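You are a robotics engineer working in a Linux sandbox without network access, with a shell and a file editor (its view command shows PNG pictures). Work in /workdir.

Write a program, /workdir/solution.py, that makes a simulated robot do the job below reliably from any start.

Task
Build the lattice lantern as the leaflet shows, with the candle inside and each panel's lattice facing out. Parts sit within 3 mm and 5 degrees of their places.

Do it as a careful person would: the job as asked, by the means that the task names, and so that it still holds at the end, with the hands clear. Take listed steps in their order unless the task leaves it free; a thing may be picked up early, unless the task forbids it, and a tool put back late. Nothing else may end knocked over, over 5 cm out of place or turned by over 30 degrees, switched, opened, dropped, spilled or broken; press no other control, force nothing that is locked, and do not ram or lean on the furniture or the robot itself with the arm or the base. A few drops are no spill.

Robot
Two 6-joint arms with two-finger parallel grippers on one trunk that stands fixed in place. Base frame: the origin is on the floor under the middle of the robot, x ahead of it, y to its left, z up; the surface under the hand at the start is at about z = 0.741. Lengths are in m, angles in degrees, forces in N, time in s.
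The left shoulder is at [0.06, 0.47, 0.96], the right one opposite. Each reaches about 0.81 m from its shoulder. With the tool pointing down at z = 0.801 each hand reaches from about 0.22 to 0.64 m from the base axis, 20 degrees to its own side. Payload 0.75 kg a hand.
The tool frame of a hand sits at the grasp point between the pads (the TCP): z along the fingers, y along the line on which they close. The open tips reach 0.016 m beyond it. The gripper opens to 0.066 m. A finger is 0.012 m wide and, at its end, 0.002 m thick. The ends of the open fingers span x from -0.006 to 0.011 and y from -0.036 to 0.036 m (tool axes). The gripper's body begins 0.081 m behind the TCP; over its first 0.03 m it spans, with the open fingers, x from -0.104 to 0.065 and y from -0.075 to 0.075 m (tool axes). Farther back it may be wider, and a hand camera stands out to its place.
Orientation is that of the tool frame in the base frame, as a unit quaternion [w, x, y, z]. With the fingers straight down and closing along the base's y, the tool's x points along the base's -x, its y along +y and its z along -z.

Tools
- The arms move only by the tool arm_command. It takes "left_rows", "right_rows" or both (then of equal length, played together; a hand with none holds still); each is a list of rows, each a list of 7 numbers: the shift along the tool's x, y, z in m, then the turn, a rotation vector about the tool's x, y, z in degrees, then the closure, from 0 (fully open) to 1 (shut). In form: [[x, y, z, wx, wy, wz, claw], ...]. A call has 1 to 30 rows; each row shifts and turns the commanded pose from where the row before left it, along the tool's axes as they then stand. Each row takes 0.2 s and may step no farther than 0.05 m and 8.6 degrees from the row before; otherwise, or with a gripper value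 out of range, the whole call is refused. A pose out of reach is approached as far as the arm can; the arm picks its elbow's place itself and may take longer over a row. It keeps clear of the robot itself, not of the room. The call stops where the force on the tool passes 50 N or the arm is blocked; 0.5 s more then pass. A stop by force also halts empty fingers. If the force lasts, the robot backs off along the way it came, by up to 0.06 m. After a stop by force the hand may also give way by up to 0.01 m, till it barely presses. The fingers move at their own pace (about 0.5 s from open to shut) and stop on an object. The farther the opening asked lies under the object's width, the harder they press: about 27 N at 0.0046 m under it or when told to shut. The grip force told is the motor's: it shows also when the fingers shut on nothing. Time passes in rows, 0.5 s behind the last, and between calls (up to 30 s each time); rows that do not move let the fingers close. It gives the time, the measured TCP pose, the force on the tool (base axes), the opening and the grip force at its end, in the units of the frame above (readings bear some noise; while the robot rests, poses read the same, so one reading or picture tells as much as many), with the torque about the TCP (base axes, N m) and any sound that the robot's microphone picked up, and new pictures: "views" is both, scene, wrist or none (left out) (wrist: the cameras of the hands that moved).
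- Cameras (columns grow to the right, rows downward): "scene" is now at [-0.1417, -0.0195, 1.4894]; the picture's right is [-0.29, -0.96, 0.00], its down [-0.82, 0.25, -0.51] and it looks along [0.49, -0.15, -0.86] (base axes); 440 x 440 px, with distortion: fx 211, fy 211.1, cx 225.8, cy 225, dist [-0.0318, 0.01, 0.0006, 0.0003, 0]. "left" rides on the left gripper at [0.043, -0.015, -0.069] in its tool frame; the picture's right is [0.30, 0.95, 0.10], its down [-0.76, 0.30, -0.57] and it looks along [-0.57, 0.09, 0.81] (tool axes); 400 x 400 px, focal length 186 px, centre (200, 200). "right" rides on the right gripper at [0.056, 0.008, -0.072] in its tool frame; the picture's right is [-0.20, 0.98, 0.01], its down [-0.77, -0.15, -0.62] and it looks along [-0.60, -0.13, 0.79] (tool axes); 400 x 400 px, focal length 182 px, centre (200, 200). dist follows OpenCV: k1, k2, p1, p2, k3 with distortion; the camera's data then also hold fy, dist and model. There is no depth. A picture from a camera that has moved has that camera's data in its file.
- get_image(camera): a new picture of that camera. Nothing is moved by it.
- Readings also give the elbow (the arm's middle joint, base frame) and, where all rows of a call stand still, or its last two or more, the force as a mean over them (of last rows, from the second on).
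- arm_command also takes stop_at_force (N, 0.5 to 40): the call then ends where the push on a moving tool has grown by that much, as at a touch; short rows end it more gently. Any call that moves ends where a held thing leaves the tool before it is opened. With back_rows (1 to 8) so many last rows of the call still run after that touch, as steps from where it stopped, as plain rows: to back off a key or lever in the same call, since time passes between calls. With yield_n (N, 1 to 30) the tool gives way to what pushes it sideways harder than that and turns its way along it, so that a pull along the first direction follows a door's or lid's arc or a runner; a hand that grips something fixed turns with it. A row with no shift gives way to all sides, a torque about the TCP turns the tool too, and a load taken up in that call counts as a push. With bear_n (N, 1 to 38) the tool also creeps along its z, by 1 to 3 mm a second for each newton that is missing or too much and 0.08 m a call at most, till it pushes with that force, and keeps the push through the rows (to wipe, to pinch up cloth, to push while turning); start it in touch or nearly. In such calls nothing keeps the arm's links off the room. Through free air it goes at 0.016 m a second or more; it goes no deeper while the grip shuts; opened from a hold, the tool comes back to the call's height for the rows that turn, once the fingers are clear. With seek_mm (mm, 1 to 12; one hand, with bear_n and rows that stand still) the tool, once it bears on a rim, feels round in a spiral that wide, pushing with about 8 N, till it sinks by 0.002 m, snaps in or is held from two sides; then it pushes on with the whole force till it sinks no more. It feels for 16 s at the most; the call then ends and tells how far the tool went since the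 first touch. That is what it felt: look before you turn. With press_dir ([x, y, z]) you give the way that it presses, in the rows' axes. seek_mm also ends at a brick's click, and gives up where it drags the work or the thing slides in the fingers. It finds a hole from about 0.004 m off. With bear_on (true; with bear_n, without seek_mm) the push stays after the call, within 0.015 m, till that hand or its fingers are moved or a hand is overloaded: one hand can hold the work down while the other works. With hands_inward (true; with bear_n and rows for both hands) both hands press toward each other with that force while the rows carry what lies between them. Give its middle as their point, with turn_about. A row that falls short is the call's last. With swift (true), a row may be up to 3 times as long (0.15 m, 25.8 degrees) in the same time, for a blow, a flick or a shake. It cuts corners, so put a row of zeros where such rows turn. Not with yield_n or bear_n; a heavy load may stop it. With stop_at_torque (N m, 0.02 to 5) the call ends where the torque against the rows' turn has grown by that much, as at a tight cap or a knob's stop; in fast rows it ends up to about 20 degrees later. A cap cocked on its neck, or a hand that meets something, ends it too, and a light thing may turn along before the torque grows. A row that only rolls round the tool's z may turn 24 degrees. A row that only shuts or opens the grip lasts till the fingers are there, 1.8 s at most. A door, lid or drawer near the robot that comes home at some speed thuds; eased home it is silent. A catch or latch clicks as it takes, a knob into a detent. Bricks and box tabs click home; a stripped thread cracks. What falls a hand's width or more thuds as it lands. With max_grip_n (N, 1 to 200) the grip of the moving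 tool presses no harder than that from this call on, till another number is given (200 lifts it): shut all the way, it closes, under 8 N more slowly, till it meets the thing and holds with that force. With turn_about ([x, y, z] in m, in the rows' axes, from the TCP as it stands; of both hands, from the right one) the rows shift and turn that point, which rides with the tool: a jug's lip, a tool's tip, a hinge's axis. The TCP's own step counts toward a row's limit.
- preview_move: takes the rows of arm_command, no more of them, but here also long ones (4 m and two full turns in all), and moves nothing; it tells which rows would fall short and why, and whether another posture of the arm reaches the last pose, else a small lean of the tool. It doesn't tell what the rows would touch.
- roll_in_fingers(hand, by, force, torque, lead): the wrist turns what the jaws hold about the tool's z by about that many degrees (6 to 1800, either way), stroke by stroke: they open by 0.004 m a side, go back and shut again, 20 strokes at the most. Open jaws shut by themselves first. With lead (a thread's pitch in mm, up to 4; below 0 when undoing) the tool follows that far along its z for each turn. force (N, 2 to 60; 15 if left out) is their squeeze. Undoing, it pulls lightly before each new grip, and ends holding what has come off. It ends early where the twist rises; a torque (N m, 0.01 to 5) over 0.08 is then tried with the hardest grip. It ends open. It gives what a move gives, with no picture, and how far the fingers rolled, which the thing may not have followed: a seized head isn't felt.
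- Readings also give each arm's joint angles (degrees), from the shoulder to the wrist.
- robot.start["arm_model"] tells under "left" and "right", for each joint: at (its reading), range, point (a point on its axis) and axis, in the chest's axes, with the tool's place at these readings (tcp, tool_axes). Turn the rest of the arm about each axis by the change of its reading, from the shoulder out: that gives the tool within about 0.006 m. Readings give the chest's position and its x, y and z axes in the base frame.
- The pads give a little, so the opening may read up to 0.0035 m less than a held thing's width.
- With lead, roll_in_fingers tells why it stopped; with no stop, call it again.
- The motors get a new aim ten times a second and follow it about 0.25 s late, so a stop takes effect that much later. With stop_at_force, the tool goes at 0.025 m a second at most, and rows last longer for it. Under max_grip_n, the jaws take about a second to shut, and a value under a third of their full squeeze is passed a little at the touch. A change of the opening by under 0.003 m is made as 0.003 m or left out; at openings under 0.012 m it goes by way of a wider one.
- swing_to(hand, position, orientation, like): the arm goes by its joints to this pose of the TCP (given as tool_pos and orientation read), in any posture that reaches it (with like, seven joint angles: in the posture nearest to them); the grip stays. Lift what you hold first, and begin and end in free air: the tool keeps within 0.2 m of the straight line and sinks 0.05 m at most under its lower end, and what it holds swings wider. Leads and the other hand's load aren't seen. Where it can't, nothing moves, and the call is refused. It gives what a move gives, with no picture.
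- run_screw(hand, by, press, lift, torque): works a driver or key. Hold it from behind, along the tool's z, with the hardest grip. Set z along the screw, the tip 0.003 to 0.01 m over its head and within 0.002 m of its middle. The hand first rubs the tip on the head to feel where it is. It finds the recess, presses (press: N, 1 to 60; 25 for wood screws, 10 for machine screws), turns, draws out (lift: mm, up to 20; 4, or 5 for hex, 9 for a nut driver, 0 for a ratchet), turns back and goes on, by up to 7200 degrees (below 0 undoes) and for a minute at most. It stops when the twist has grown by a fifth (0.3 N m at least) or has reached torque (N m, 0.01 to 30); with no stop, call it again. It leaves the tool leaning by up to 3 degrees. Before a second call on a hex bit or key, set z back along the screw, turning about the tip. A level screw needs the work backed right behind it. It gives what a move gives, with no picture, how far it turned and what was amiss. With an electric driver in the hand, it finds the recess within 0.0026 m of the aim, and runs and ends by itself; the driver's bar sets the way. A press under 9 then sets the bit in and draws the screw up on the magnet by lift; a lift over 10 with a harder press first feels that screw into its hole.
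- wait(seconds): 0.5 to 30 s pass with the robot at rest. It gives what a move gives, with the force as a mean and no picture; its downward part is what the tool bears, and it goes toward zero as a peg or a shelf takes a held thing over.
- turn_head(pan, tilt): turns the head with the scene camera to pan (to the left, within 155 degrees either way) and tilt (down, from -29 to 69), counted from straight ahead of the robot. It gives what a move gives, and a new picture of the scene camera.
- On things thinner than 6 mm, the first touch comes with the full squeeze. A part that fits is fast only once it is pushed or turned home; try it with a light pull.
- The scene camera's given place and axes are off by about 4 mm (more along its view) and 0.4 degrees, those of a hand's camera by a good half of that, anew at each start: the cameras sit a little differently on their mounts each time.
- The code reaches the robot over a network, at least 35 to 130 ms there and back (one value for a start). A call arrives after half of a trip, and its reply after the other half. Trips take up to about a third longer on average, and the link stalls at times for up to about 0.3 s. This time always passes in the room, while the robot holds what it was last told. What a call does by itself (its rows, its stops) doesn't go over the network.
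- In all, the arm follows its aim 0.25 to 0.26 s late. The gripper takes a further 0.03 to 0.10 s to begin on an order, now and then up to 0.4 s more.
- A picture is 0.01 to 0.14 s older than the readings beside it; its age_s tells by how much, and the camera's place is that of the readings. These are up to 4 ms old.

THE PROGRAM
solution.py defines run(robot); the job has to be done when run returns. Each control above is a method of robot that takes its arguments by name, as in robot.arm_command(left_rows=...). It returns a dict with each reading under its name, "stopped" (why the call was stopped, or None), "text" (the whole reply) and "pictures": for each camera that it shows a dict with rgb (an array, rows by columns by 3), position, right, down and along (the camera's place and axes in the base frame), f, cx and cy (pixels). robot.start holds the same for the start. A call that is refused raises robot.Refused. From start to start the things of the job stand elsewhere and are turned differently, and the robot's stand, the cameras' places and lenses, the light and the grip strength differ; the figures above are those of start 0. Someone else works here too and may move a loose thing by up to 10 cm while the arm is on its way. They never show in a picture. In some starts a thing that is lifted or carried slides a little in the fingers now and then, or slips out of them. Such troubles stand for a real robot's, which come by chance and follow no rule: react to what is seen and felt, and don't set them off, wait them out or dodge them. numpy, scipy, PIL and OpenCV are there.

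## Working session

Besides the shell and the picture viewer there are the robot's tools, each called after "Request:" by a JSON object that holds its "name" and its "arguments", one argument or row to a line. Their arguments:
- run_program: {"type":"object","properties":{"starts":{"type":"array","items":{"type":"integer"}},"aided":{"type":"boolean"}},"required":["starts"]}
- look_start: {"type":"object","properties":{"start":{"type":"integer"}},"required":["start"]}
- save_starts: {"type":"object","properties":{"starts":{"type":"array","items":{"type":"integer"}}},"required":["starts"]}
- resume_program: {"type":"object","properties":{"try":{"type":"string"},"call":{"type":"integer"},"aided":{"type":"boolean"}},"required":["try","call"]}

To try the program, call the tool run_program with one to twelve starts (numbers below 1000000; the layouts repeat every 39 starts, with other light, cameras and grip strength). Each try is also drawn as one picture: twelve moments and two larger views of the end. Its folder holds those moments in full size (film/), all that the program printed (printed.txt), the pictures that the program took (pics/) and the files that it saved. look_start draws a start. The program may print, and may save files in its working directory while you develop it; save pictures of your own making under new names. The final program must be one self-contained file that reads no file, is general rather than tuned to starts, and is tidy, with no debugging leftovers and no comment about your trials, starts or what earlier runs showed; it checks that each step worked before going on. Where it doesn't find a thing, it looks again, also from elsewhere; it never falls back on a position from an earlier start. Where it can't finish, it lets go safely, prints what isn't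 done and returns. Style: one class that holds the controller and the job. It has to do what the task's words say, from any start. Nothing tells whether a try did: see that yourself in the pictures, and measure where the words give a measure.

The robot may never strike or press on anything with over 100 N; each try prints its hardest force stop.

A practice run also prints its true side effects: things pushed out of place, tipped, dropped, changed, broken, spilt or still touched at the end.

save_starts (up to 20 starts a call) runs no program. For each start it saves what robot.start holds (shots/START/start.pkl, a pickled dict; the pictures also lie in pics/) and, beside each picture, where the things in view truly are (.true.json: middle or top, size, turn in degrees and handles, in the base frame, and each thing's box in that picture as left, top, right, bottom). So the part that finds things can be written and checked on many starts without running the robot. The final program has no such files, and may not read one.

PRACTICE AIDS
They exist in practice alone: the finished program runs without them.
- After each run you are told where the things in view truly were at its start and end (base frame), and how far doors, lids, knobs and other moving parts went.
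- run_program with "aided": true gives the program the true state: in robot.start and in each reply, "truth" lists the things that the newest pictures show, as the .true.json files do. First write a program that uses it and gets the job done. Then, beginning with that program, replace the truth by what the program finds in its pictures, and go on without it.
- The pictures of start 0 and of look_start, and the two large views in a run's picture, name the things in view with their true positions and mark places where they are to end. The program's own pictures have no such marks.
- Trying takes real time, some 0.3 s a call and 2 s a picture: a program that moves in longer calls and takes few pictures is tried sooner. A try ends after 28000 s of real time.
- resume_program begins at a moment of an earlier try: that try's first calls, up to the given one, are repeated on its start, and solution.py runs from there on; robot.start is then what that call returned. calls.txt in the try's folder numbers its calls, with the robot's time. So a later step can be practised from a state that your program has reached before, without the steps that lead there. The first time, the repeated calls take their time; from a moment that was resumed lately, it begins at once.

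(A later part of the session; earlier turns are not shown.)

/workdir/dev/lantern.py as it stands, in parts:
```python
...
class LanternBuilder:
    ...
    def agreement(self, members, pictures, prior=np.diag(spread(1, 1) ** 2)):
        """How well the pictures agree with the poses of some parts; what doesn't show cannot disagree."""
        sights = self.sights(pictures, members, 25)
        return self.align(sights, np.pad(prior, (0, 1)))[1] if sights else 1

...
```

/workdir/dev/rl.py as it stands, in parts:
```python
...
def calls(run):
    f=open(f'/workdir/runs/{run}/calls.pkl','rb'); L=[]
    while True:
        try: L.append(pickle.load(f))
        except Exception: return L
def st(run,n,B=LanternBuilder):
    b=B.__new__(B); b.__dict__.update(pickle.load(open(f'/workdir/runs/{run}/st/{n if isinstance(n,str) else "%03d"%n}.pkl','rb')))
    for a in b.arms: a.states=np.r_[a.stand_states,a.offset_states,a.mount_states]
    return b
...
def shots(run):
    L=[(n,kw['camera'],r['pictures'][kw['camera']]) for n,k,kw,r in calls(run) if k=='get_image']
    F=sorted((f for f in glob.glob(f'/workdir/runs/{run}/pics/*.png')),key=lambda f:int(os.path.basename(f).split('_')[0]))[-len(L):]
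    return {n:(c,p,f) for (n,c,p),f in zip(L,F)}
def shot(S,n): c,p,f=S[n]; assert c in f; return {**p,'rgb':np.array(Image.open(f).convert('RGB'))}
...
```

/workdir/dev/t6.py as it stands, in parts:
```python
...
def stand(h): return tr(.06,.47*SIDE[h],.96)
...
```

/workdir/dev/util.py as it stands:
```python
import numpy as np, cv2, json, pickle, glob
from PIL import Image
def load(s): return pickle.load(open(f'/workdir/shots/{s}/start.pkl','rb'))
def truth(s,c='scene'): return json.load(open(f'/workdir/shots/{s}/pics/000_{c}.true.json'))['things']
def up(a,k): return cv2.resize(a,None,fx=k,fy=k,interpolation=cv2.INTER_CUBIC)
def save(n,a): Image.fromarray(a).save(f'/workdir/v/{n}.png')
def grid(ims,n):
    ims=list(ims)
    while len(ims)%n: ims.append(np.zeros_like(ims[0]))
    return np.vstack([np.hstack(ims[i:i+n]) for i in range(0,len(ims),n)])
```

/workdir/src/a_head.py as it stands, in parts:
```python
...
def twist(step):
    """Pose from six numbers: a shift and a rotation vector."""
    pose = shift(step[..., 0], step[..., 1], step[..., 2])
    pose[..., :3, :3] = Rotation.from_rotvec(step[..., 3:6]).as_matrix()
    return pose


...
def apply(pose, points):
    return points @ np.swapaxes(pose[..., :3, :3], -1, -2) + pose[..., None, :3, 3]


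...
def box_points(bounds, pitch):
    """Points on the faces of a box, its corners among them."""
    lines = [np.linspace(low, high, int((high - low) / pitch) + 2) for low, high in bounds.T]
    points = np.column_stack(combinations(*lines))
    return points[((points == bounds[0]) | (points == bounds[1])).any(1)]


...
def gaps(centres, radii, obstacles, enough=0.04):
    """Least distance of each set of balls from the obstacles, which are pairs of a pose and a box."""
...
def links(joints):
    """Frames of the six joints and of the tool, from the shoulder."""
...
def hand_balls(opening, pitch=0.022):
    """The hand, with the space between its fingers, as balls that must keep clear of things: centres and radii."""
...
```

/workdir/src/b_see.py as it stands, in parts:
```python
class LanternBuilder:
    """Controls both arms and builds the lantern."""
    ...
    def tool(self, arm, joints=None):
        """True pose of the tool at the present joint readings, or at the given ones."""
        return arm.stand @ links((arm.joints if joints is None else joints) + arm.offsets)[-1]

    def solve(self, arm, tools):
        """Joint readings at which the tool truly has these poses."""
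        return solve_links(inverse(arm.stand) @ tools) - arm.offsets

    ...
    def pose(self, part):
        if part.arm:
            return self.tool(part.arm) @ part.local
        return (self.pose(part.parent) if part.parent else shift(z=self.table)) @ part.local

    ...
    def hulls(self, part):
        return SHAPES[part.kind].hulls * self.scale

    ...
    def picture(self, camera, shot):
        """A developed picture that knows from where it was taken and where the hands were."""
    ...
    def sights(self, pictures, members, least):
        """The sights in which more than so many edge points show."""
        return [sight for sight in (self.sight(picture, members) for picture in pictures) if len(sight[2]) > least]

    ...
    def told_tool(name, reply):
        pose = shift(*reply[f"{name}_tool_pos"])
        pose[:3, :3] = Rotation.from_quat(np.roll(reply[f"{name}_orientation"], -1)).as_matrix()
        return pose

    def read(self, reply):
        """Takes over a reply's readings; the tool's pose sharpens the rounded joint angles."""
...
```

```bash
cd /workdir; sed -n 330,490p src/b_see.py; cd dev; cat wrap.py; cat ed.py; cat rl.py; cat y7.py; cat r3.py; cat vw.py; cat sm.sh
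```

```text
                if part not in leave and (part.sightings or part in self.stands or root.kind == "rack"):
                    self.track(picture, part)
                if root.misses:
                    break
        return picture

    # ------------------------------------------------------------------------ searching

    def table_map(self, picture, image, height=0.0):
        """An image's values over the grid of the table top."""
        points = np.dstack([*np.meshgrid(GRID_X, GRID_Y, indexing="ij"), np.full(GRID, self.table + height)])
        return lookup(image, project(picture, apply(inverse(picture.eye), points)))

    def segment(self, picture):
        """Colours against the table's, how much each pixel looks like the table, and where known parts show."""
        shown = self.table_map(picture, picture.colour)[20:80, 50:-60].reshape(-1, 3)
        shown = shown[shown[:, 1] > 4]
        if len(shown) < 100:
            shown = picture.colour.reshape(-1, 3)
        colour = picture.colour - np.median(shown[shown[:, 0] <= np.percentile(shown[:, 0], 40)], 0)
        bare = np.exp(-0.5 * (colour[..., 0] ** 2 + colour[..., 2] ** 2) / 0.12 ** 2)
        sure = bare ** 8 * (abs(colour[..., 1]) < 0.7)
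        colour[..., 1] -= cv2.blur(sure * colour[..., 1], (101, 101)) / (cv2.blur(sure, (101, 101)) + 0.01)
        bare *= np.clip(2.5 - colour[..., 1] / 0.2, 0, 1)
        known, view = np.zeros(bare.shape, np.uint8), inverse(picture.eye)
        for part in self.located():
            for bounds in self.hulls(part):
                corners = project(picture, apply(view @ self.pose(part), box_points(bounds, 1)))
                cv2.fillConvexPoly(known, cv2.convexHull(corners.round().astype(np.int32)), 1)
        return colour, bare, cv2.dilate(known, np.ones((5, 5))).astype(np.float32)

    def detect(self, picture, part):
        """Searches a picture for a lost part, with all it carries, that stands on the table.

        Gives the best score, and the local pose and the growth that belong to it.
        """
        colour, bare, known = self.segment(picture)
        ground, family = np.maximum(bare, 0.7 * known), self.family(part)
        unlike = np.min([length((colour[..., :2] - np.float32(COLOURS[kind])) / np.float32([0.16, 0.5]))
                         for kind in {member.kind for member in family}], 0)
        likeness = np.exp(-0.5 * unlike ** 2) * (1 - bare) * (1 - known)
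        frames = [member.local if member.parent else np.eye(4) for member in family]
        edges = np.vstack([self.edges_of(member, frame) for member, frame in zip(family, frames)])
        core = thinned(edges[:, :3] - 3 * MM * (edges[:, 6:9] + edges[:, 9:12]), 70)
        upper = thinned(edges[np.minimum(edges[:, 8], edges[:, 11]) > -0.5], 110)
        rim = box_points(self.hulls(part)[0] + [[-0.017], [0.017]], 0.025)
        rim = rim[rim[:, Z] == np.unique(rim[:, Z])[1]]
        view = inverse(picture.eye) @ shift(z=self.table)

        def colour_match(places):
            away = 0 if part.last_seen is None else length(places[:, :2, 3] - part.last_seen) / 0.3
            return (lookup(likeness, project(picture, apply(view @ places, core))).mean(1) / (1 + away ** 4)
                    * lookup(ground, project(picture, apply(view @ places, rim))).mean(1))

        likely = cv2.blur(self.table_map(picture, likeness, self.hulls(part)[0, :, Z].mean()), (3, 3))
        for x, y in part.decoys:
            likely[np.hypot(GRID_X[:, None] - x, GRID_Y - y) < 0.035] = 0
        spots = np.argwhere(likely[:120:2, ::2] > 0.15) * 2
        best = (0, None, 0)
        if not len(spots):
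            return best
        index, yaws = combinations(np.arange(len(spots)), np.arange(0, 360 if family[5:] else 180, 7.5) * DEG)
        places = shift(GRID_X[spots[index, 0]], GRID_Y[spots[index, 1]]) @ turn(Z, yaws)
        scores = np.hstack([colour_match(chunk) for chunk in np.array_split(places, len(places) // 4000 + 1)])
        places = places[np.argsort(-scores)[:2500]]
        scores = colour_match(places) * (0.3 + edge_match(picture, view @ places, upper))
        prior = np.diag([*spread((7, 7, 0), (0, 0, 5)) ** 2, self.covariance[1, 1]])
        for _ in range(8):
            place = places[scores.argmax()]
            scores[length(between(place, places) / spread(16, 12)) < 1] = -1
            part.local = place
            sight = self.sight(picture, family)
            part.local = None
            if len(sight[2]) > 12:
                step, score = self.align([sight], prior)
                score *= colour_match(place @ grown(step[None]))[0]
                if score > best[0]:
                    best = (score, place @ twist(step), step[6])
        return best

    def relief(self):
        """Map of how high the known parts stand over the table."""
        heights = np.zeros(GRID, np.float32)
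        for pose, bounds in self.obstacles():
            points = apply(pose, box_points(bounds, 0.7 * CELL))
            cells = ((points[:, :2] - [GRID_X[0], GRID_Y[0]]) / CELL).round().astype(int).clip(0, np.array(GRID) - 1)
            np.maximum.at(heights, tuple(cells.T), points[:, Z] - self.table)
        return heights

    def clues(self, picture, part):
        """How much each pixel looks like a lost part, and the edges that no known part accounts for."""
        colour, bare, known = self.segment(picture)
        unlike = length((colour[..., :2] - np.float32(COLOURS[part.kind])) / np.float32([0.3, 0.8]))
        strange = np.ones(bare.shape, np.uint8)
        for other in self.located():
            columns, rows = trace(*self.sight(picture, [other]))[0].round().astype(int).T
            strange[rows, columns] = 0
        return (np.exp(-0.5 * unlike ** 2) * (1 - bare) * (1 - 0.15 * known),
                picture.edges * cv2.erode(strange, np.ones((3, 3)))[..., None])

    def landings(self, pictures, part, place, count=150000):
        """Poses in which a fallen part may lie or lean near a place, bred to match the pictures; the best comes first."""
        random, heights, clues = self.random, self.relief(), [self.clues(picture, part) for picture in pictures]
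        middle = shift(*-self.hulls(part)[0].mean(0))
        edges = balanced(self.edges_of(part, middle), 60)
        core = thinned(edges[:, :3] - 3 * MM * (edges[:, 6:9] + edges[:, 9:12]), 24)
        hull = apply(middle, np.vstack([box_points(bounds, 0.012) for bounds in self.hulls(part)]))

        def landed(poses, sunk):
            points = apply(poses, hull)
            gap = (points[..., Z] - self.table - self.on_map(heights, points)).min(1)
            return shift(z=gap.clip(-sunk, 0.1 * sunk) - gap) @ poses

        def match(poses, blur):
            total = 0
            for picture, (likeness, strange) in zip(pictures, clues):
                soft = Record(focal=picture.focal, centre=picture.centre, edges=cv2.GaussianBlur(strange, (0, 0), blur))
                views = inverse(picture.eye) @ poses
                total += (edge_match(soft, views, edges) + 0.02) * lookup(likeness, project(soft, apply(views, core))).mean(1)
            for decoy in part.decoys:
                total *= 1 - 0.5 * (length(poses[:, :2, 3] - decoy) < 0.035)
            return total * (self.on_map(self.room.distances, apply(poses, core))[..., 1] > 0.01).mean(1)

        tilts = random.normal(0, random.choice([0, 0, 20, 20, 60], count)) * DEG
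        poses = (shift(*random.normal(place[:2], 0.085, (count, 2)).T, 1) @ turn(Z, random.uniform(-np.pi, np.pi, count))
                 @ turn(Y, tilts) @ random.choice(RESTS[part.kind], count))
        batches = [landed(batch, 0) for batch in np.split(poses, 50)]
        for kept, blur in ((3000, 3), (1500, 2), (1000, 1.2), (600, 0.6)):
            scores = np.hstack([match(batch, blur) for batch in batches])
            poses, scores = np.vstack(batches)[np.argsort(-scores)[:kept]], -np.sort(-scores)[:kept]
            for _ in range(18000 // kept):
                tried = landed(poses @ twist(random.laplace(0, blur * spread(0.9, 1.2), (kept, 6))), 0.02)
                gains = (match(tried, blur) - scores).clip(0)
                poses[gains > 0], scores = tried[gains > 0], scores + gains
            batches = [poses]
        return poses[np.argsort(-scores)] @ middle

    # ------------------------------------------------------------------------ readings

    @staticmethod
    def told_tool(name, reply):
        pose = shift(*reply[f"{name}_tool_pos"])
        pose[:3, :3] = Rotation.from_quat(np.roll(reply[f"{name}_orientation"], -1)).as_matrix()
        return pose

    def read(self, reply):
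        """Takes over a reply's readings; the tool's pose sharpens the rounded joint angles."""
        for arm in self.arms:
            mirror = -SIDE[arm.name]
            joints = np.delete(reply[f"{arm.name}_joint angles"], 2) * [mirror, 1, 1, mirror, 1, mirror] * DEG
            frames = arm.shoulder @ links(joints)
            weights = np.array([8, 8, 8, 1, 1, 1])
            jacobian = weights[:, None] * joint_twists(inverse(frames[-1]) @ frames)
            error = weights * between(frames[-1], self.told_tool(arm.name, reply))
            arm.joints = joints + np.linalg.solve(jacobian.T @ jacobian + np.eye(6), jacobian.T @ error)
            arm.opening = reply[f"{arm.name}_width"]

import os; os.environ['OMP_NUM_THREADS']=os.environ['OPENBLAS_NUM_THREADS']='1'
import pickle,time,traceback,shutil,glob
from lantern import *
from guard import watchdog
cv2.setNumThreads(1)
np.set_printoptions(precision=1,suppress=True,linewidth=200)
U=1/spread(1,1)
class Proxy:
    def __init__(s,r): s.r=r; s.start=r.start; s.Refused=r.Refused; s.n=0; s.f=open('calls.pkl','wb'); s.log=open('log.txt','w',buffering=1); s.last=r.start
    def __getattr__(s,k):
        def f(**kw):
            r=getattr(s.r,k)(**kw); s.n+=1; s.last=r
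            pickle.dump((s.n,k,kw,{**r,'pictures':{c:{a:b for a,b in p.items() if a!='rgb'} for c,p in r['pictures'].items()}}),s.f); s.f.flush()
            if r.get('stopped') or any(w in r['text'] for w in('out of reach','short','sound','thud','click','itself')):
                s.say('   !!',k,r.get('stopped'),[l[:200] for l in r['text'].split('\n') if not l.startswith(('left_','right_','chest','head','clock'))])
            return r
        return f
    def say(s,*a): print(s.n,*a,file=s.log)
def state(b): return {k:v for k,v in b.__dict__.items() if k not in('robot','cur')}
class Dev(LanternBuilder):
    cur=None
    def say(s,*a): s.robot.say(*a)
    def dump(s,name,full=False): pickle.dump({k:v for k,v in state(s).items() if full or k not in('room','shared')},open(f'st/{name}.pkl','wb'))
    def observe(s,arm,shot,leave=()):
        s.dump('%03d'%s.robot.n); p=super().observe(arm,shot,leave); m=[f'{q.name}:{q.misses}' for q in s.parts if q.misses and q.name in s.__dict__.setdefault('miss',[])]; s.miss=[]
        if m: s.say('   missed',arm.name,*m)
        return p
    def track(s,pic,p):
        m=p.misses; r=super().track(pic,p)
        if p.misses>m: s.__dict__.setdefault('miss',[]).append(p.name)
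        return r
    def fit_next(s):
        s.dump('step%03d'%s.robot.n,True); s.say('=== step',s.undone()[0].kind,'cpu=%.0f'%time.process_time(),'s=%.4f z=%.4f'%(s.scale,s.table)); return super().fit_next()
    def detect(s,pic,p,*a):
        r=super().detect(pic,p,*a); s.say('  detect',p.name,pic.camera.name,'%.2f'%r[0],None if r[1] is None else r[1][:2,3]*1000); return r
    def refit(s,p,pics,*d):
        a=p.local; r=super().refit(p,pics,*d); s.say('  refit',p.name,'%.2f'%r,between(a,p.local)*U); return r
    def align(s,*a):
        r=super().align(*a); s.lastscore=r[1]; return r
    def confirm(s,root,pics):
        s.lastscore=9
        try: return super().confirm(root,pics)
        finally: P=s.pose(root); s.say('   confirm',root.name,'%.2f'%s.lastscore,P[:2,3]*1000,'%.1f'%np.degrees(np.arctan2(P[1,0],P[0,0])),*(['now',between(s.above(s.cur,0),s.pose(s.cur))*U] if s.cur else []))
    def grip(s,arm,p,g,skew=0.):
        s.say(' pass' if p.arm else ' pick',p.name,arm.name,'tilt %.0f'%np.degrees(np.arccos(-g[2,2])),(g@PINCH)[:3,3]*1000,'skew %.0f'%(skew/DEG))
        r=super().grip(arm,p,g,skew); s.say('  closed w=%.1f'%(arm.opening*1000),between(s.pose(p)@g,s.tool(arm))*U); return r
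    def better_place(s,p):
        r=super().better_place(p)
        if r: s.say(' slide',p.name,r.arm.name,s.pose(p)[:2,3]*1000,r.way[-1][:2,3]*1000,'%.0f'%(between(s.pose(p),r.way[-1])[5]/DEG),[q.name for q in r.in_way])
        return r
    def set_down(s,p,*a):
        super().set_down(p,*a); s.say(' set down',p.name,p.local[:2,3]*1000)
    def insert(s,p):
        s.say(' insert',p.name,p.arm.name,p.seat[:3,3]*1000); s.cur=p
        try: return super().insert(p)
        finally: s.cur=None
    def check_seat(s,p,pics):
        s.say(' check',p.name); super().check_seat(p,pics); s.say(' placed',p.name)
    def pass_ledge(s,p,ledge,drift):
        r=super().pass_ledge(p,ledge,drift); s.pecks+=1; s.say('      peck',round(ledge[0]/s.scale*1000),'drift',-drift*1000,'IN' if r is None else r*1000); return r
    def sink(s,p):
        s.pecks=s.rubs=0
        try: return super().sink(p)
        finally: s.say('  PECKS',p.kind,s.pecks,s.rubs)
    def attempt(s,step,*a):
        def f():
            try: step(*a)
            except RuntimeError: raise
            except Exception: s.say(traceback.format_exc()); print('BUG',traceback.format_exc()[-300:]); raise
        return super().attempt(f)
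    def glide(s,arm,tools,*a,**k):
        if np.shape(tools)==SPIRAL.shape: s.say('      rub',s.offset(arm.part)*U); s.rubs+=1
        return super().glide(arm,tools,*a,**k)
    def lower(s,p,h,*a,**k):
        super().lower(p,h,*a,**k); s.say('      low ','%.1f'%(h*1000),s.offset(p)*U)
def run(robot,B=Dev,limit=3000,resume=None):
    watchdog(limit); os.makedirs('st',exist_ok=True); shutil.copy('/workdir/dev/lantern.py','lantern_used.txt'); px=Proxy(robot)
    if robot.start['clock']>1:
        def load(f):
            b=B.__new__(B); b.__dict__.update(pickle.load(open(f,'rb'))); b.robot=px; b.__dict__.setdefault('reviewed',True); b.f=f
            for p in b.parts: p.__dict__.setdefault('fumbles',[]); p.__dict__.setdefault('rounds',0)
            q=np.array([a.joints for a in b.arms]); b.read(robot.start); return abs(q-[a.joints for a in b.arms]).sum(),b
        e,b=min(map(load,[resume] if isinstance(resume,str) else [f'/workdir/runs/{r}/st/step{n:03d}.pkl' for r,n in resume]),key=lambda x:x[0]); px.n=int(b.f.split('step')[-1][:-4]); print(b.f,'%.4f'%e)
    else: b=B(px)
    import lantern; lantern.print=lambda *a:(px.say('PRINT',*a),print(px.n,*a,flush=True))
    try: b.build()
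    except Exception: px.say(traceback.format_exc()); print(traceback.format_exc()[-600:])
    b.dump('end',True); px.say('END fitted',sum(p.fitted for p in b.parts),'cpu %.0f'%time.process_time()); print('fitted',sum(p.fitted for p in b.parts))
import glob
def sub(old,new):
    hits=[f for f in sorted(glob.glob('/workdir/src/[a-z]_*.py')) if old in open(f).read()]
    assert len(hits)==1 and open(hits[0]).read().count(old)==1,(hits,old[:80])
    s=open(hits[0]).read(); open(hits[0],'w').write(s.replace(old,new)); build()
def redef(new):
    """Replace the def(s) of the same name and indentation."""
    import re
    new=new.strip('\n')+'\n'; ind=re.match(' *',new).group(); name=re.search(r'def (\w+)\(',new).group(1)
    pat=re.compile(r'^%sdef %s\(.*\n(?:(?:%s .*)?\n)*'%(ind,name,ind),re.M)
    for f in sorted(glob.glob('/workdir/src/[a-z]_*.py')):
        s=open(f).read(); m=pat.search(s)
        if m:
            tail=len(m.group())-len(m.group().rstrip('\n'))
            open(f,'w').write(s[:m.start()]+new+'\n'*(tail-1)+s[m.end():]); return build()
    raise KeyError(name)
def undef(name,ind='    '):
    redef(ind+'def %s(): XX'%name); sub(ind+'def %s(): XX\n\n'%name+('' if ind else '\n'),'')
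def build(): open('/workdir/dev/lantern.py','w').write(''.join(open(f).read() for f in sorted(glob.glob('/workdir/src/[a-z]_*.py'))))
from wrap import *
from util import save,grid
from PIL import Image
def calls(run):
    f=open(f'/workdir/runs/{run}/calls.pkl','rb'); L=[]
    while True:
        try: L.append(pickle.load(f))
        except Exception: return L
def st(run,n,B=LanternBuilder):
    b=B.__new__(B); b.__dict__.update(pickle.load(open(f'/workdir/runs/{run}/st/{n if isinstance(n,str) else "%03d"%n}.pkl','rb')))
    for a in b.arms: a.states=np.r_[a.stand_states,a.offset_states,a.mount_states]
    return b
def plot(series,xr,yr,w=500,h=330,title=''):
    im=np.full((h,w,3),255,np.uint8); f=lambda x,y:(int((x-xr[0])/(xr[1]-xr[0])*w),int(h-(y-yr[0])/(yr[1]-yr[0])*h))
    for r,ax in((xr,0),(yr,1)):
        s=10**np.floor(np.log10((r[1]-r[0])/3)); s*=2 if (r[1]-r[0])/s>12 else 1
        for v in np.arange(np.ceil(r[0]/s),r[1]/s)*s:
            a,b=(f(v,yr[0]),f(v,yr[1])) if ax==0 else (f(xr[0],v),f(xr[1],v)); cv2.line(im,a,b,(150,)*3 if abs(v)<1e-9 else (225,)*3); cv2.putText(im,'%g'%round(v,4),(a[0]+1,a[1]-2),0,.35,(0,0,0))
    for (x,y),c in zip(series,[(220,0,0),(0,0,220),(0,150,0),(200,130,0)]):
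        for p in zip(x,y): cv2.circle(im,f(*np.clip(p,-1e4,1e4)),1,c,-1)
    cv2.putText(im,title,(40,14),0,.5,(0,0,0)); return im
def shots(run):
    L=[(n,kw['camera'],r['pictures'][kw['camera']]) for n,k,kw,r in calls(run) if k=='get_image']
    F=sorted((f for f in glob.glob(f'/workdir/runs/{run}/pics/*.png')),key=lambda f:int(os.path.basename(f).split('_')[0]))[-len(L):]
    return {n:(c,p,f) for (n,c,p),f in zip(L,F)}
def shot(S,n): c,p,f=S[n]; assert c in f; return {**p,'rgb':np.array(Image.open(f).convert('RGB'))}
def overlay(b,pic,k=1,parts=None):
    im=cv2.resize(pic.rgb.clip(0,255).astype(np.uint8),None,fx=k,fy=k,interpolation=cv2.INTER_CUBIC)
    for p in b.located() if parts is None else parts:
        _,v,e=b.sight(pic,[p])
        for u in trace(pic,v,e)[0][::2]:
            x,y=((u+.5)*k-.5).round().astype(int); im[y,x]=(255,0,255) if p.misses else (0,255,255)
    return im
def view(run,ns,k=1,cols=3,raw=False):
    S=shots(run); ims=[]
    for n in ns:
        n=min(S,key=lambda m:abs(m-n)); c=S[n][0]; s=shot(S,n)
        if c=='scene': im=cv2.resize(s['rgb'][40:280,90:400],(int(400*k),int(400*k)),interpolation=cv2.INTER_CUBIC)
        else: b=st(run,n); im=overlay(b,b.picture(b.arms[c=='right'],s),k,[] if raw else None)
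        cv2.putText(im,f'{n} {c}',(4,14),0,.5,(255,255,0)); ims.append(im)
    save('a',grid(ims,min(cols,len(ims))))
from rl import *
import sys
run,a,c,ref=sys.argv[1],*map(int,sys.argv[2:5]); b=st(run,ref); C=calls(run)
for n,k,kw,r in C[a-1:c]:
    if k!='arm_command': print(n,k,kw); continue
    h=list(kw)[0][:-5]; arm=b.arms[h=='right']; b.read([x for x in C[:n-1] if x[1]!='get_image'][-1][3]); T=b.tool(arm); P=[]
    for row in kw[h+'_rows']: T=T@twist(np.r_[row[:3],np.array(row[3:6])*DEG]); P.append((T@PINCH)[:3,3]*1000)
    b.read(r); print(n,h,len(P),'w %.1f'%(r[h+'_width']*1000),'F',np.array(r[h+'_force']),'end',(b.tool(arm)@PINCH)[:3,3]*1000,arm.joints/DEG)
    if 'v' in sys.argv: print('      ',' '.join('%.0f,%.0f,%.0f'%tuple(p) for p in P))
print(*[(p.name,b.middle(p)*1000) for p in b.located() if p.kind==sys.argv[5]])
# nearest approach of hands (commanded path) to a part, by call; and its agreement in each picture
from rl import *
import sys
run,a,c,ref=sys.argv[1],*map(int,sys.argv[2:5]); name=sys.argv[5]; b=st(run,ref); C=calls(run); S=shots(run); p=[q for q in b.parts if q.name==name][0]; obs=[(b.pose(p),h) for h in b.hulls(p)]
out=[]
for n,k,kw,r in C[a-1:c]:
    if k=='get_image' and kw['camera']!='scene':
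        s=st(run,n); q=[q for q in s.parts if q.name==name][0]; pic=s.picture(s.arms[kw['camera']=='right'],shot(S,n))
        if q.local is not None and s.sights([pic],[q],25): out.append('[%d sees %.2f]'%(n,s.agreement([q],[pic])))
    if k!='arm_command': continue
    h=list(kw)[0][:-5]; arm=b.arms[h=='right']; b.read(C[n-2][3]); T=b.tool(arm); P=[]
    for row in kw[h+'_rows']: T=T@twist(np.r_[row[:3],np.array(row[3:6])*DEG]); P.append(T)
    ce,ra=hand_balls(arm.opening,.006); g=gaps(apply(np.array(P),ce),ra,obs)
    if g.min()<.039: out.append('%d %s %.0fmm@%d/%d'%(n,h,g.min()*1000,g.argmin(),len(P)))
print(*out,sep='  ')
from rl import *
import sys
view(sys.argv[1],[int(a) for a in sys.argv[3:] if a!='raw'],float(sys.argv[2]),raw='raw' in sys.argv)
cd /workdir/runs; for d in $1_*; do echo ${d#*_} $(grep PECKS $d/log.txt | awk '{printf "%s%s%s ",substr($3,1,2),$4,($5>0?"r":"")}') $(grep -c ' pass ' $d/log.txt)p $(grep ' slide' $d/log.txt | awk '{printf "%s ",$3}') $(tail -1 $d/log.txt); done
```

```bash
cd /workdir/dev; sed -i "s/b.read(C\[n-2\]\[3\])/b.read([x for x in C[:n-1] if x[1]!='get_image'][-1][3])/" r3.py; timeout 250 python r3.py 028_start27 140 190 146 'post 1'; echo; sed -n '/^13[0-9] /,/^19[0-9] /p' /workdir/runs/028_start27/log.txt | cut -c1-170 | head -60
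```

```text
[141 sees 0.58]  [146 sees 0.50]  150 left 36mm@0/4  152 left 35mm@0/5  [187 sees -0.05]  [190 sees 0.05]

136   refit holder 1 0.64 [ 0.2 -0.5  0.   0.   0.  -0. ]
136   refit post 1 0.44 [-0.3  0.2 -0.   0.1 -0.1 86.9]
136   refit post 2 0.44 [   0.2   -0.1   -0.    -0.     0.1 -174.5]
136   refit post 3 0.42 [-0.3 -0.3 -0.1 -0.2  0.2  0.5]
136   refit post 4 0.42 [-0.1  0.6 -0.3  0.1  0.  12.1]
139   refit post 1 0.46 [-0.   0.  -0.1  0.  -0.   0.1]
139   refit post 2 0.47 [ 0.   0.1 -0.2  0.   0.  -1.6]
139   refit post 3 0.43 [-0.3 -0.1 -0.1 -0.   0.1  0. ]
139   refit post 4 0.51 [-0.2 -0.6 -0.2 -0.2 -0.   0.9]
141   refit post 2 0.46 [ 0.   0.  -0.   0.1 -0.  -0.1]
141   refit post 3 0.44 [-0.1  0.1  0.2  0.1  0.   0.1]
141   refit post 4 0.50 [-0.2 -0.3  0.2 -0.1  0.1  0.7]
141  pick post 4 left tilt 36 [  0.    0.  117.5] skew 0
146    confirm holder 1 0.45 [561.9 174.4] 162.8
152   closed w=20.4 [-0.9 -1.   1.   0.3  0.2  0.2]
153  insert post 4 left [ 56.  -56.   10.8]
158   refit post 4 0.47 [ 0.8 -0.4  0.9  0.1 -0.1 -0.1]
158    confirm base 1 0.61 [367.7 -53.8] 4.9 now [-3.3 -4.2 47.  -1.3  1.  -0.8]
159       low  19.9 [ 1.9 -2.4 19.5 -0.3 -0.2  0.1]
161   refit post 4 0.51 [-0.4  0.2 -0.3  0.1  0.1  0. ]
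161    confirm base 1 0.61 [367.8 -53.8] 4.9 now [ 1.7 -1.6 19.2 -0.1 -0.2  0.1]
165       rub [-0.8 -1.1 11.6 -0.1  0.3 -0. ]
170       low  19.9 [-0.4 -0.2 19.1 -0.1 -0.   0.1]
172   refit post 4 0.50 [-0.1 -0.2  0.6  0.1  0.2  0. ]
172    confirm base 1 0.61 [368.1 -55.8] 4.0 now [ 2.6 -0.7 19.7  0.2  0.1  1.6]
172       peck 12 drift [-0. -0.] [-0.8 -1.1]
178   refit post 4 0.51 [-0.3  0.   0.3 -0.   0.1  0. ]
178    confirm base 1 0.61 [367.9 -55.4] 4.0 now [-0.1 -0.3  7.9 -0.  -0.2  0.1]
178       peck 12 drift [-0.3 -0.4] IN
179       low  -1.5 [-0.2  0.1  0.2  0.1 -0.3  0. ]
179   PECKS post 2 1
183  check post 4
183   refit post 4 0.49 [-0.6 -0.   1.6  0.2  0.3 -0.5]
183  placed post 4
183 === step post cpu=35 s=1.0766 z=0.7367
190   refit holder 1 0.62 [ 0.7 -0.7  0.   0.   0.   0.6]
```

```bash
cd /workdir/dev; ls /workdir/runs/028_start34/st | tr '\n' ' ' | cut -c1-900; echo; grep -n -E "step|pick|PRINT|pass |placed" /workdir/runs/028_start34/log.txt | cut -c1-150 | head -30
```

```text
005.pkl 007.pkl 009.pkl 011.pkl 014.pkl 016.pkl 018.pkl 020.pkl 023.pkl 025.pkl 028.pkl 030.pkl 032.pkl 034.pkl 037.pkl 039.pkl 041.pkl 043.pkl 045.pkl 048.pkl 051.pkl 053.pkl 057.pkl 073.pkl 092.pkl 095.pkl 098.pkl 100.pkl 103.pkl 116.pkl 117.pkl 119.pkl 120.pkl 125.pkl 126.pkl 130.pkl 131.pkl 135.pkl 138.pkl 140.pkl 143.pkl 146.pkl 149.pkl 163.pkl 164.pkl 166.pkl 167.pkl 180.pkl 181.pkl 193.pkl 194.pkl 198.pkl 199.pkl 204.pkl 207.pkl 211.pkl 222.pkl 223.pkl 225.pkl 226.pkl 232.pkl 233.pkl 237.pkl 238.pkl 242.pkl 245.pkl 248.pkl 258.pkl 259.pkl 261.pkl 262.pkl 271.pkl 272.pkl 276.pkl 277.pkl 282.pkl 285.pkl 288.pkl 290.pkl 295.pkl 297.pkl 300.pkl 302.pkl 304.pkl 306.pkl 308.pkl 310.pkl 313.pkl 325.pkl 326.pkl 329.pkl 333.pkl 335.pkl 338.pkl 343.pkl 344.pkl 346.pkl 347.pkl 351.pkl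 352.pkl 356.pkl 357.pkl 360.pkl 363.pkl 365.pkl 367.pkl 369.pkl 371.pkl 374.pkl 386.pkl 387.pkl 389.pkl 390.

9:48 === step candle cpu=8 s=1.0179 z=0.7343
12:53  pick rail 1 left tilt 0 [-14.2   0.    7.1] skew 0
16:70 === step candle cpu=13 s=1.0170 z=0.7346
18:70  pick base 1 left tilt 24 [48.  -0.  24.3] skew 0
22:95 === step candle cpu=18 s=1.0166 z=0.7347
24:100  pick candle 1 left tilt 0 [ 0.   0.  12.1] skew 0
40:131  placed candle 1
41:131 === step post cpu=27 s=1.0163 z=0.7345
53:146  pick post 1 left tilt 24 [  0.    0.  110.7] skew 0
75:199  placed post 1
76:199 === step post cpu=35 s=1.0160 z=0.7349
78:207  pick post 2 left tilt 24 [  0.    0.  110.6] skew 0
94:238  placed post 2
95:238 === step post cpu=39 s=1.0157 z=0.7349
97:245  pick post 3 left tilt 12 [  0.    0.  109.7] skew 0
115:277  placed post 3
116:277 === step post cpu=41 s=1.0156 z=0.7350
121:290 PRINT Trouble: post 4 has left its place
122:290 === step post cpu=43 s=1.0156 z=0.7349
130:310  pick post 4 left tilt 12 [ 0.   0.  71.1] skew 0
136:338 === step post cpu=76 s=1.0149 z=0.7351
150:357  placed post 4
151:357 === step panel cpu=79 s=1.0147 z=0.7353
166:371  pick panel 1 right tilt 36 [  0.   0. 104.] skew 0
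195:419  placed panel 1
196:419 === step panel cpu=86 s=1.0147 z=0.7356
198:425  pick panel 4 right tilt 24 [  0.    0.  103.4] skew 0
223:464  placed panel 4
224:464 === step panel cpu=91 s=1.0145 z=0.7356
226:472  pick panel 3 right tilt 12 [  0.    0.  102.5] skew 0
```

```bash
cd /workdir/dev; cat > r4.py <<'E'
# nearest approach of hand, load, forearm (commanded path) to a part
from rl import *
import sys
run,a,c,ref=sys.argv[1],*map(int,sys.argv[2:5]); name=sys.argv[5]; b=st(run,ref); C=calls(run); S=shots(run); p=[q for q in b.parts if q.name==name][0]; obs=[(b.pose(p),h) for h in b.hulls(p)]
out=[]; hp=[n for n in S if S[n][0]!='scene']
for n,k,kw,r in C[a-1:c]:
    if k=='get_image' and kw['camera']!='scene':
        s=st(run,n); q=[q for q in s.parts if q.name==name][0]; pic=s.picture(s.arms[kw['camera']=='right'],shot(S,n))
        if q.local is not None and s.sights([pic],[q],25): out.append('[%d sees %.2f]'%(n,s.agreement([q],[pic])))
    if k!='arm_command': continue
    h=list(kw)[0][:-5]; arm=b.arms[h=='right']; b.read([x for x in C[:n-1] if x[1]!='get_image'][-1][3]); T=b.tool(arm); P=[T]
    for row in kw[h+'_rows']:
        st_=np.r_[row[:3],np.array(row[3:6])*DEG]; P+= [T@twist(st_*f) for f in (.25,.5,.75,1)]; T=P[-1]
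    P=np.array(P); ce,ra=hand_balls(arm.opening,.006); G={'hand':gaps(apply(P,ce),ra,obs)}
    s=st(run,min(m for m in hp if m>n)); q=s.arms[h=='right'].part
    if q and arm.opening<.03: G['load']=gaps(apply(P@q.local,np.vstack([box_points(x,.006) for x in s.hulls(q)])),np.zeros(1),obs)
    fr=arm.stand@links(b.solve(arm,P)+arm.offsets)[3]; G['fore']=gaps(apply(fr,np.linspace(0,.38,20)[:,None]*[1,0,0]),np.array([.03]),obs)
    for key,g in G.items():
        if g.min()<.039: out.append('%d %s %s %.0fmm@%.1f/%d'%(n,h,key,g.min()*1000,g.argmin()/4,len(P)/4))
print(*out,sep='  ')
E
timeout 250 python r4.py 028_start27 140 190 146 'post 1'; timeout 250 python r4.py 028_start34 140 290 149 'post 4'; python y7.py 028_start27 146 157 146 post v
```

```text
140 left hand 34mm@0.0/25  [141 sees 0.58]  [146 sees 0.50]  150 left hand 36mm@1.0/4  151 left hand 36mm@0.0/6  152 left hand 35mm@0.0/5  [187 sees -0.05]  [190 sees 0.05]
[140 sees 0.52]  142 left hand 37mm@8.5/12  [143 sees 0.49]  144 left hand 38mm@0.0/30  [146 sees 0.43]  148 left hand 26mm@23.5/24  [149 sees 0.48]  152 left hand 31mm@3.0/6  153 left hand 27mm@5.0/5  154 left hand 27mm@0.0/6  155 left hand 26mm@0.0/5  156 left hand 24mm@2.0/5  157 left hand 21mm@3.0/6  158 left hand 27mm@0.0/5  159 left hand 35mm@0.0/8  [163 sees 0.37]  [166 sees 0.36]  [180 sees 0.38]  [193 sees 0.37]  [198 sees 0.38]  202 left hand 11mm@23.0/26  203 left hand 25mm@0.0/5  [204 sees 0.46]  205 left hand 25mm@0.0/30  [207 sees 0.53]  208 left hand 38mm@0.0/5  210 left hand 34mm@7.0/10  [211 sees 0.66]  214 left hand 34mm@2.0/5  215 left hand 33mm@0.0/4  216 left hand 32mm@1.0/4  217 left hand 32mm@0.0/5  218 left hand 37mm@0.0/8  240 left hand 6mm@18.0/21  241 left hand 19mm@0.0/5  [242 sees 0.46]  243 left hand 19mm@0.0/30  [245 sees 0.58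]  251 left hand 36mm@2.0/5  252 left hand 35mm@2.0/5  253 left hand 31mm@0.0/5  254 left hand 31mm@0.0/8  255 left load 37mm@3.5/18  [258 sees 0.29]  [261 sees 0.29]  [271 sees 0.18]  [276 sees 0.28]  280 left hand 34mm@12.5/16  281 left hand 31mm@0.0/5  [282 sees 0.29]  283 left hand 28mm@0.0/30  284 left hand 30mm@0.5/1  [285 sees 0.08]  286 left hand 30mm@0.0/30  287 left hand 32mm@4.0/7  [288 sees 0.02]  289 left hand 26mm@23.0/26  [290 sees 0.11]
146 get_image {'camera': 'left'}
147 left 5 w 36.7 F [-6.6  7.3  0.1] end [560.3 128.2 910.1] [-43.1  33.1  76.4  34.2  44.3 125.4]
       561,128,911 561,128,911 561,128,911 561,128,911 561,128,911
148 left 6 w 36.7 F [-7.7  6.8  1.2] end [571.4 127.2 890.6] [-42.3  36.3  74.8  34.6  42.5 124.8]
       562,129,910 567,129,901 573,129,892 573,129,892 573,129,892 573,129,892
149 left 6 w 36.7 F [-7.9  6.5  1.3] end [581.7 127.2 878.9] [-41.6  38.8  72.6  34.6  42.1 125.2]
       571,127,891 576,127,884 581,127,877 581,127,877 581,127,877 581,127,877
150 left 4 w 36.7 F [-8.4  7.   0.8] end [586.  126.3 870.7] [-41.4  40.3  71.4  34.6  42.  125.7]
       586,127,872 586,127,872 586,127,872 586,127,872
151 left 6 w 36.7 F [ 9.  -8.4 -1.9] end [587.2 127.5 870.9] [-41.3  40.3  71.5  35.2  41.9 125.1]
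       586,127,881 587,127,891 587,128,892 587,128,892 587,128,892 587,128,892
152 left 5 w 20.4 F [ 9.1 -8.5  0.5] end [586.7 128.1 870.3] [-41.3  40.2  71.9  35.5  41.6 124.9]
       587,127,871 587,127,871 587,127,871 587,127,871 587,127,871
153 left 7 w 20.4 F [ 1.1 -0.4 -8.8] end [585.8 129.8 893.6] [-41.2  38.7  69.5  32.5  45.9 128.8]
       589,127,874 589,128,886 590,128,897 590,129,909 590,129,909 590,129,909 590,129,909
154 left 30 w 20.4 F [-9.1  9.6 -2.7] end [494.4 -26.  912.1] [-48.8  44.2  53.6  -1.4  50.7 -44.3]
       588,130,915 584,128,891 582,123,890 580,118,888 577,113,887 575,108,886 572,102,885 569,97,884 567,92,883 564,87,883 561,81,882 558,76,881 555,70,880 552,65,880 548,59,879 545,54,878 542,48,878 539,42,878 535,37,877 532,31,877 528,25,877 524,19,877 521,13,877 517,7,877 514,2,877 510,-4,878 506,-10,878 502,-16,879 499,-22,879 495,-28,880
155 left 19 w 20.4 F [-0.2  1.2  2.1] end [ 429.7 -106.3  910.8] [ -52.8   50.7   44.7  -20.1   53.4 -136.8]
       490,-32,913 486,-37,914 483,-43,915 479,-49,916 474,-54,917 470,-60,918 466,-65,920 462,-71,921 458,-76,922 454,-81,924 450,-87,925 446,-92,927 442,-97,929 437,-102,930 433,-107,932 431,-106,908 431,-106,908 431,-106,908 431,-106,908
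156 right 24 w 66.1 F [1.  1.8 3. ] end [ 314.7 -128.9  867.9] [ 63.7  10.4 123.1 -55.3  33.1 148.7]
       355,-423,1079 359,-422,1064 368,-415,1053 376,-408,1041 385,-399,1031 392,-388,1021 399,-376,1012 406,-363,1003 411,-348,995 415,-331,987 417,-312,979 417,-292,971 415,-271,964 410,-248,956 403,-225,948 392,-202,939 379,-178,930 362,-155,921 342,-134,911 341,-137,882 338,-142,853 338,-142,853 338,-142,853 338,-142,853
157 get_image {'camera': 'right'}
('post 1', array([609.1, 198.8, 826.6])) ('post 2', array([536.6, 221.7, 826.5])) ('post 3', array([514.5, 149.6, 826.7])) ('post 4', array([586.6, 127.1, 826.4]))
```

```bash
cd /workdir/runs/028_start27; ls; ls film; sed -n '150,156p;183,187p' calls.txt | cut -c1-200; cat printed.txt | cut -c1-200; cd ../028_start34; sed -n '250,256p' calls.txt | cut -c1-160; cd /workdir/dev; python y7.py 028_start34 248 257 248 post; python y7.py 028_start37 266 275 266 post 2>&1 | tail -12
```

```text
calls.pkl
calls.txt
film
film.png
lantern_used.txt
log.txt
pics
printed.txt
solution.py
st
00_0s.png
01_46s.png
02_111s.png
03_167s.png
04_271s.png
05_387s.png
06_584s.png
07_806s.png
08_1003s.png
09_1174s.png
10_1454s.png
11_1599s.png
150 401.2 s arm_command
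151 403.0 s arm_command
152 404.9 s arm_command
153 406.9 s arm_command
154 413.6 s arm_command
155 418.0 s arm_command
156 423.9 s arm_command
183 475.5 s get_image
184 481.5 s arm_command
185 486.0 s arm_command
186 488.2 s arm_command
187 488.4 s get_image
195 Trouble: post 1 has left its place
fitted 12
250 610.7 s arm_command
251 612.3 s arm_command
252 613.9 s arm_command
253 615.7 s arm_command
254 617.9 s arm_command
255 622.1 s arm_command
256 629.1 s arm_command
248 get_image {'camera': 'left'}
249 left 5 w 36.0 F [ 4.2 -2.2  2.1] end [601.4 238.2 904.7] [-24.7  45.   48.6   3.7  75.8  -3.3]
250 left 6 w 36.0 F [ 1.7 -0.6  2.5] end [602.4 239.2 885.7] [-24.8  45.6  51.2   4.3  72.5  -4.5]
251 left 5 w 36.0 F [ 1.6 -0.6  4.1] end [604.5 237.6 868.4] [-24.9  47.   51.8   4.4  70.5  -4.7]
252 left 5 w 36.0 F [-11.2   5.1   0.4] end [607.3 235.9 860.1] [-25.   48.1  51.5   4.5  69.6  -4.5]
253 left 5 w 19.7 F [-12.7   6.5   0. ] end [608.3 235.6 860.4] [-25.   48.1  51.4   4.5  69.3  -4.4]
254 left 8 w 19.7 F [ 1.   0.2 -4.6] end [607.6 235.3 892.3] [-25.1  47.1  47.    4.6  75.   -4.4]
255 left 18 w 19.7 F [ 1.7 -1.8  3.2] end [392.1  42.7 890.6] [-50.5  34.5  70.5  -5.4  65.8  42.1]
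256 right 30 w 66.0 F [-1.1 -6.8  0.8] end [302.1 -12.9 881.5] [ 72.3  24.7  97.3 -43.8  45.6  28. ]
257 right 3 w 66.0 F [-1.7 -7.6  1.8] end [302.2 -13.1 881. ] [ 72.3  24.7  97.3 -43.8  45.6  28. ]
('post 1', array([397.5, -61.2, 813. ])) ('post 2', array([292.2, -68.9, 813. ])) ('post 3', array([607.4, 237.2, 818.9])) ('post 4', array([536.1, 241.3, 818.7]))
Traceback (most recent call last):
  File "/workdir/dev/y7.py", line 3, in <module>
    run,a,c,ref=sys.argv[1],*map(int,sys.argv[2:5]); b=st(run,ref); C=calls(run)
                                                       ~~^^^^^^^^^
  File "/workdir/dev/rl.py", line 10, in st
    b=B.__new__(B); b.__dict__.update(pickle.load(open(f'/workdir/runs/{run}/st/{n if isinstance(n,str) else "%03d"%n}.pkl','rb')))
                                                  ~~~~^^^^^^^^^^^^^^^^^^^^^^^^^^^^^^^^^^^^^^^^^^^^^^^^^^^^^^^^^^^^^^^^^^^^^^^^^^^
FileNotFoundError: [Errno 2] No such file or directory: '/workdir/runs/028_start37/st/266.pkl'
```

```bash
cd /workdir/runs/028_start43; cat printed.txt | cut -c1-120 | head -8; sed -n '/^6[0-9][0-9] === step handle/,$p' log.txt | cut -c1-190 | head -34; cd /workdir/dev; ls /workdir/runs/028_start43/st | grep -E '^6[2-6]' | tr '\n' ' '
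```

```text
402 Trouble: base 1 is not where it was
543 Trouble: rail 1 is not where it was
658 Trouble: the left hand has missed handle 1
676 Trouble: the left hand has missed handle 1
710 Trouble: the left hand has missed handle 1
744 Trouble: the left hand has missed handle 1
778 Trouble: the left hand has missed handle 1
813 Trouble: the left hand has missed handle 1
640 === step handle cpu=75 s=0.9620 z=0.7338
646   refit handle 1 0.52 [ 0.2 -0.1  0.   0.   0.  -0.1]
646  pick handle 1 left tilt 36 [14.4  0.  14.3] skew 0
649    confirm handle 1 0.74 [253.1  35. ] 91.8
651    !! arm_command None ["left hand out of reach, approached as far as the arm can: row 3 (row 3: the arm would meet the robot's body; short by 0.01 m and 0.0 degrees)", "left joints allo
652    !! arm_command None ["left hand out of reach, approached as far as the arm can: row 1 (row 1: the arm would meet the robot's body; short by 0.007 m and 0.0 degrees)", "left joints all
653    !! arm_command None ["left hand out of reach, approached as far as the arm can: row 1 (row 1: the arm would meet the robot's body; short by 0.007 m and 0.0 degrees)", "left joints all
654    !! arm_command None ["left hand out of reach, approached as far as the arm can: row 1 (row 1: the arm would meet the robot's body; short by 0.008 m and 0.0 degrees)", "left joints all
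655    !! arm_command None ["left hand out of reach, approached as far as the arm can: row 1 (row 1: the arm would meet the robot's body; short by 0.011 m and 0.0 degrees)", "left joints all
656    !! arm_command None ["left hand out of reach, approached as far as the arm can: row 1 (row 1: the arm would meet the robot's body; short by 0.01 m and 0.0 degrees)", "left joints allo
657    !! arm_command None ["left hand out of reach, approached as far as the arm can: row 1 (row 1: the arm would meet the robot's body; short by 0.009 m and 0.0 degrees)", "left joints all
658 PRINT Trouble: the left hand has missed handle 1
658 === step handle cpu=77 s=0.9619 z=0.7338
664   refit handle 1 0.51 [ 0.2 -0.3  0.   0.   0.   0. ]
664  pick handle 1 left tilt 36 [14.4  0.  14.3] skew 0
667    confirm handle 1 0.66 [253.2  35.2] 91.8
669    !! arm_command None ["left hand out of reach, approached as far as the arm can: row 3 (row 3: the arm would meet the robot's body; short by 0.007 m and 0.0 degrees)", "left joints all
670    !! arm_command None ["left hand out of reach, approached as far as the arm can: row 1 (row 1: the arm would meet the robot's body; short by 0.005 m and 0.0 degrees)", "left joints all
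671    !! arm_command None ["left hand out of reach, approached as far as the arm can: row 1 (row 1: the arm would meet the robot's body; short by 0.005 m and 0.0 degrees)", "left joints all
672    !! arm_command None ["left hand out of reach, approached as far as the arm can: row 1 (row 1: the arm would meet the robot's body; short by 0.012 m and 0.0 degrees)", "left joints all
673    !! arm_command None ["left hand out of reach, approached as far as the arm can: row 1 (row 1: the arm would meet the robot's body; short by 0.009 m and 0.0 degrees)", "left joints all
674    !! arm_command None ["left hand out of reach, approached as far as the arm can: row 1 (row 1: the arm would meet the robot's body; short by 0.008 m and 0.0 degrees)", "left joints all
675    !! arm_command None ["left hand out of reach, approached as far as the arm can: row 1 (row 1: the arm would meet the robot's body; short by 0.011 m and 0.0 degrees)", "left joints all
676 PRINT Trouble: the left hand has missed handle 1
676 === step handle cpu=79 s=0.9619 z=0.7338
690    missed left rack 1:1 holder 1:1
692   refit handle 1 0.37 [-0.7  0.3  1.   0.3  0.7 -0.2]
692   refit handle 1 0.28 [ 1.  -0.3 -1.8 -0.6  0.6 -0.2]
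692   refit handle 1 0.26 [-0.9 -0.1 -1.4  2.9  1.6 -0.2]
692   refit handle 1 0.19 [-0. -0. -0.  0.  0.  0.]
692   refit handle 1 0.14 [-0.  0.  0. -0. -0. -0.]
692   refit handle 1 0.19 [ 0.  0.  0. -0.  0.  0.]
698   refit handle 1 0.56 [ 0.1  3.  -0.4  8.   0.  -0.3]
698  pick handle 1 left tilt 36 [28.9  0.  14.3] skew 0
623.pkl 624.pkl 627.pkl 628.pkl 634.pkl 635.pkl 639.pkl 640.pkl 643.pkl 646.pkl 649.pkl 661.pkl 664.pkl 667.pkl 
```

```bash
cd /workdir/runs/028_start43; grep -E " pick handle|closed|blocked" log.txt | tail -16| cut -c1-160; cd /workdir/dev; cat > r5.py <<'E'
# all replies that mention the robot's body: where the hand was
from rl import *
import sys
rows=[]
for d in sorted(glob.glob('/workdir/runs/0*_start*')):
    run=os.path.basename(d)
    if not os.path.exists(d+'/log.txt') or "robot's body" not in open(d+'/log.txt').read(): continue
    C=calls(run); last=-99
    for n,k,kw,r in C:
        if "robot's body" in r['text']:
            h='left' if 'left_rows' in kw else 'right'
            T=LanternBuilder.told_tool(h,r); pts=[apply(T,box_points(x,9)) for x in HAND_BOXES]
            if n-last>8: print(run,n,h,'tcp',T[:3,3]*1000,'z',T[:3,2]*10,*[p[p[:,0].argmin()]*1000 for p in pts],r['stopped'])
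            last=n
E
timeout 280 python r5.py | cut -c1-230 | head -40
```

```text
646  pick handle 1 left tilt 36 [14.4  0.  14.3] skew 0
664  pick handle 1 left tilt 36 [14.4  0.  14.3] skew 0
698  pick handle 1 left tilt 36 [28.9  0.  14.3] skew 0
732  pick handle 1 left tilt 36 [-28.9   0.   14.3] skew 0
766  pick handle 1 left tilt 36 [-28.9   0.   14.3] skew 0
800  pick handle 1 left tilt 48 [-28.9   0.   14.6] skew 0
835  pick handle 1 left tilt 36 [28.9  0.  14.3] skew 0
864    !! arm_command stopped in row 4 (left hand): the arm was blocked (hand on the robot's body); the commanded pose is now the measured one ["left hand out o
864 PRINT Trouble: the left arm was stopped: stopped in row 4 (left hand): the arm was blocked (hand on the robot's body); the commanded pose is now the measure
884  pick handle 1 left tilt 36 [-28.9   0.   14.3] skew 0
918  pick handle 1 left tilt 36 [-28.9   0.   14.3] skew 0
952  pick handle 1 left tilt 48 [28.9  0.  14.6] skew 0
985  pick handle 1 left tilt 36 [28.9  0.  14.3] skew 0
1020  pick handle 1 left tilt 12 [-69.3   0.   12.8] skew 0
1054  pick handle 1 left tilt 36 [28.9  0.  14.3] skew -10
1068   closed w=10.3 [  1.8  -3.2  -1.1 -10.    0.   -0.3]
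022_start7 713 left tcp [128.8 417.8 960.6] z [ 4.7  0.9 -8.8] [  18.5  378.2 1007.8] [  -8.4  389.3 1134.7] [  67.7  355.7 1081.1] [  27.5  442.8 1013.5] None
028_start43 651 left tcp [247.8  80.1 783.7] z [ 0. -6. -8.] [169.7 155.1 848.7] [210.7 243.5 936.4] [212.3 258.7 825.6] [221.8 113.8 873.2] None
028_start43 669 left tcp [247.6  75.  783.8] z [ 0.  -5.9 -8. ] [169.4 149.9 848.9] [211.5 219.  950.8] [219.2 125.  920.9] [217.4 182.5 818.6] None
028_start43 706 left tcp [251.4  83.6 780.3] z [-0.1 -6.1 -7.9] [173.8 143.6 826.3] [216.5 155.3 848.1] [225.6 108.5 881.5] [220.7 176.8 794.9] None
028_start43 740 left tcp [252.2  81.7 775.4] z [-0.2 -6.1 -7.9] [175.2 142.4 821.5] [218.  153.6 843.4] [226.6 106.6 876.6] [222.4 175.2 790.3] None
028_start43 771 left tcp [249.7  93.  784.6] z [ 0.1 -6.1 -7.9] [170.8 168.4 848.3] [210.9 258.5 934.6] [212.7 271.9 823.5] [223.3 127.9 873.5] None
028_start43 802 left tcp [253.7 102.5 792.2] z [ 0.  -7.7 -6.4] [173.7 185.  844.7] [216.2 278.9 924.1] [230.2 181.3 916. ] [216.6 212.8 803.8] None
028_start43 840 left tcp [249.6  91.1 780.6] z [-0.3 -6.  -8. ] [172.8 151.  828.1] [214.1 181.4 835.1] [213.2 242.7 786.5] [226.3 110.9 851.6] None
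028_start43 861 left tcp [ -60.7   49.5 1009.4] z [ 6.7 -0.1 -7.4] [-147.   126.  1061.1] [-222.2   86.  1159.5] [-125.5   83.7 1138.7] [-173.    73.4 1032. ] None
028_start43 892 left tcp [251.7  81.3 778.3] z [-0.2 -6.1 -7.9] [174.7 142.5 823.6] [217.4 153.6 845.8] [225.4 106.6 879.3] [222.3 175.  792.6] None
028_start43 923 left tcp [249.3  93.  781.3] z [-0.2 -6.1 -7.9] [172.  152.8 828.1] [213.1 183.5 835.1] [212.2 244.4 786.1] [225.6 113.1 852.1] None
028_start43 957 left tcp [257.4 100.4 791.8] z [ 0.3 -7.7 -6.4] [176.4 186.1 837.2] [215.5 278.8 919.8] [226.4 180.7 913. ] [223.7 212.1 800. ] None
028_start43 994 left tcp [253.2  82.3 778.5] z [-0.  -6.1 -7.9] [174.8 141.8 823.7] [217.2 153.8 846. ] [226.2 107.  879.4] [221.7 175.3 792.8] None
028_start43 1028 left tcp [247.5 116.4 759.7] z [-0.6 -1.9 -9.8] [173.5 151.4 830.7] [215.8 174.8 849.1] [216.1 251.1 831.9] [226.  103.9 832.9] None
```

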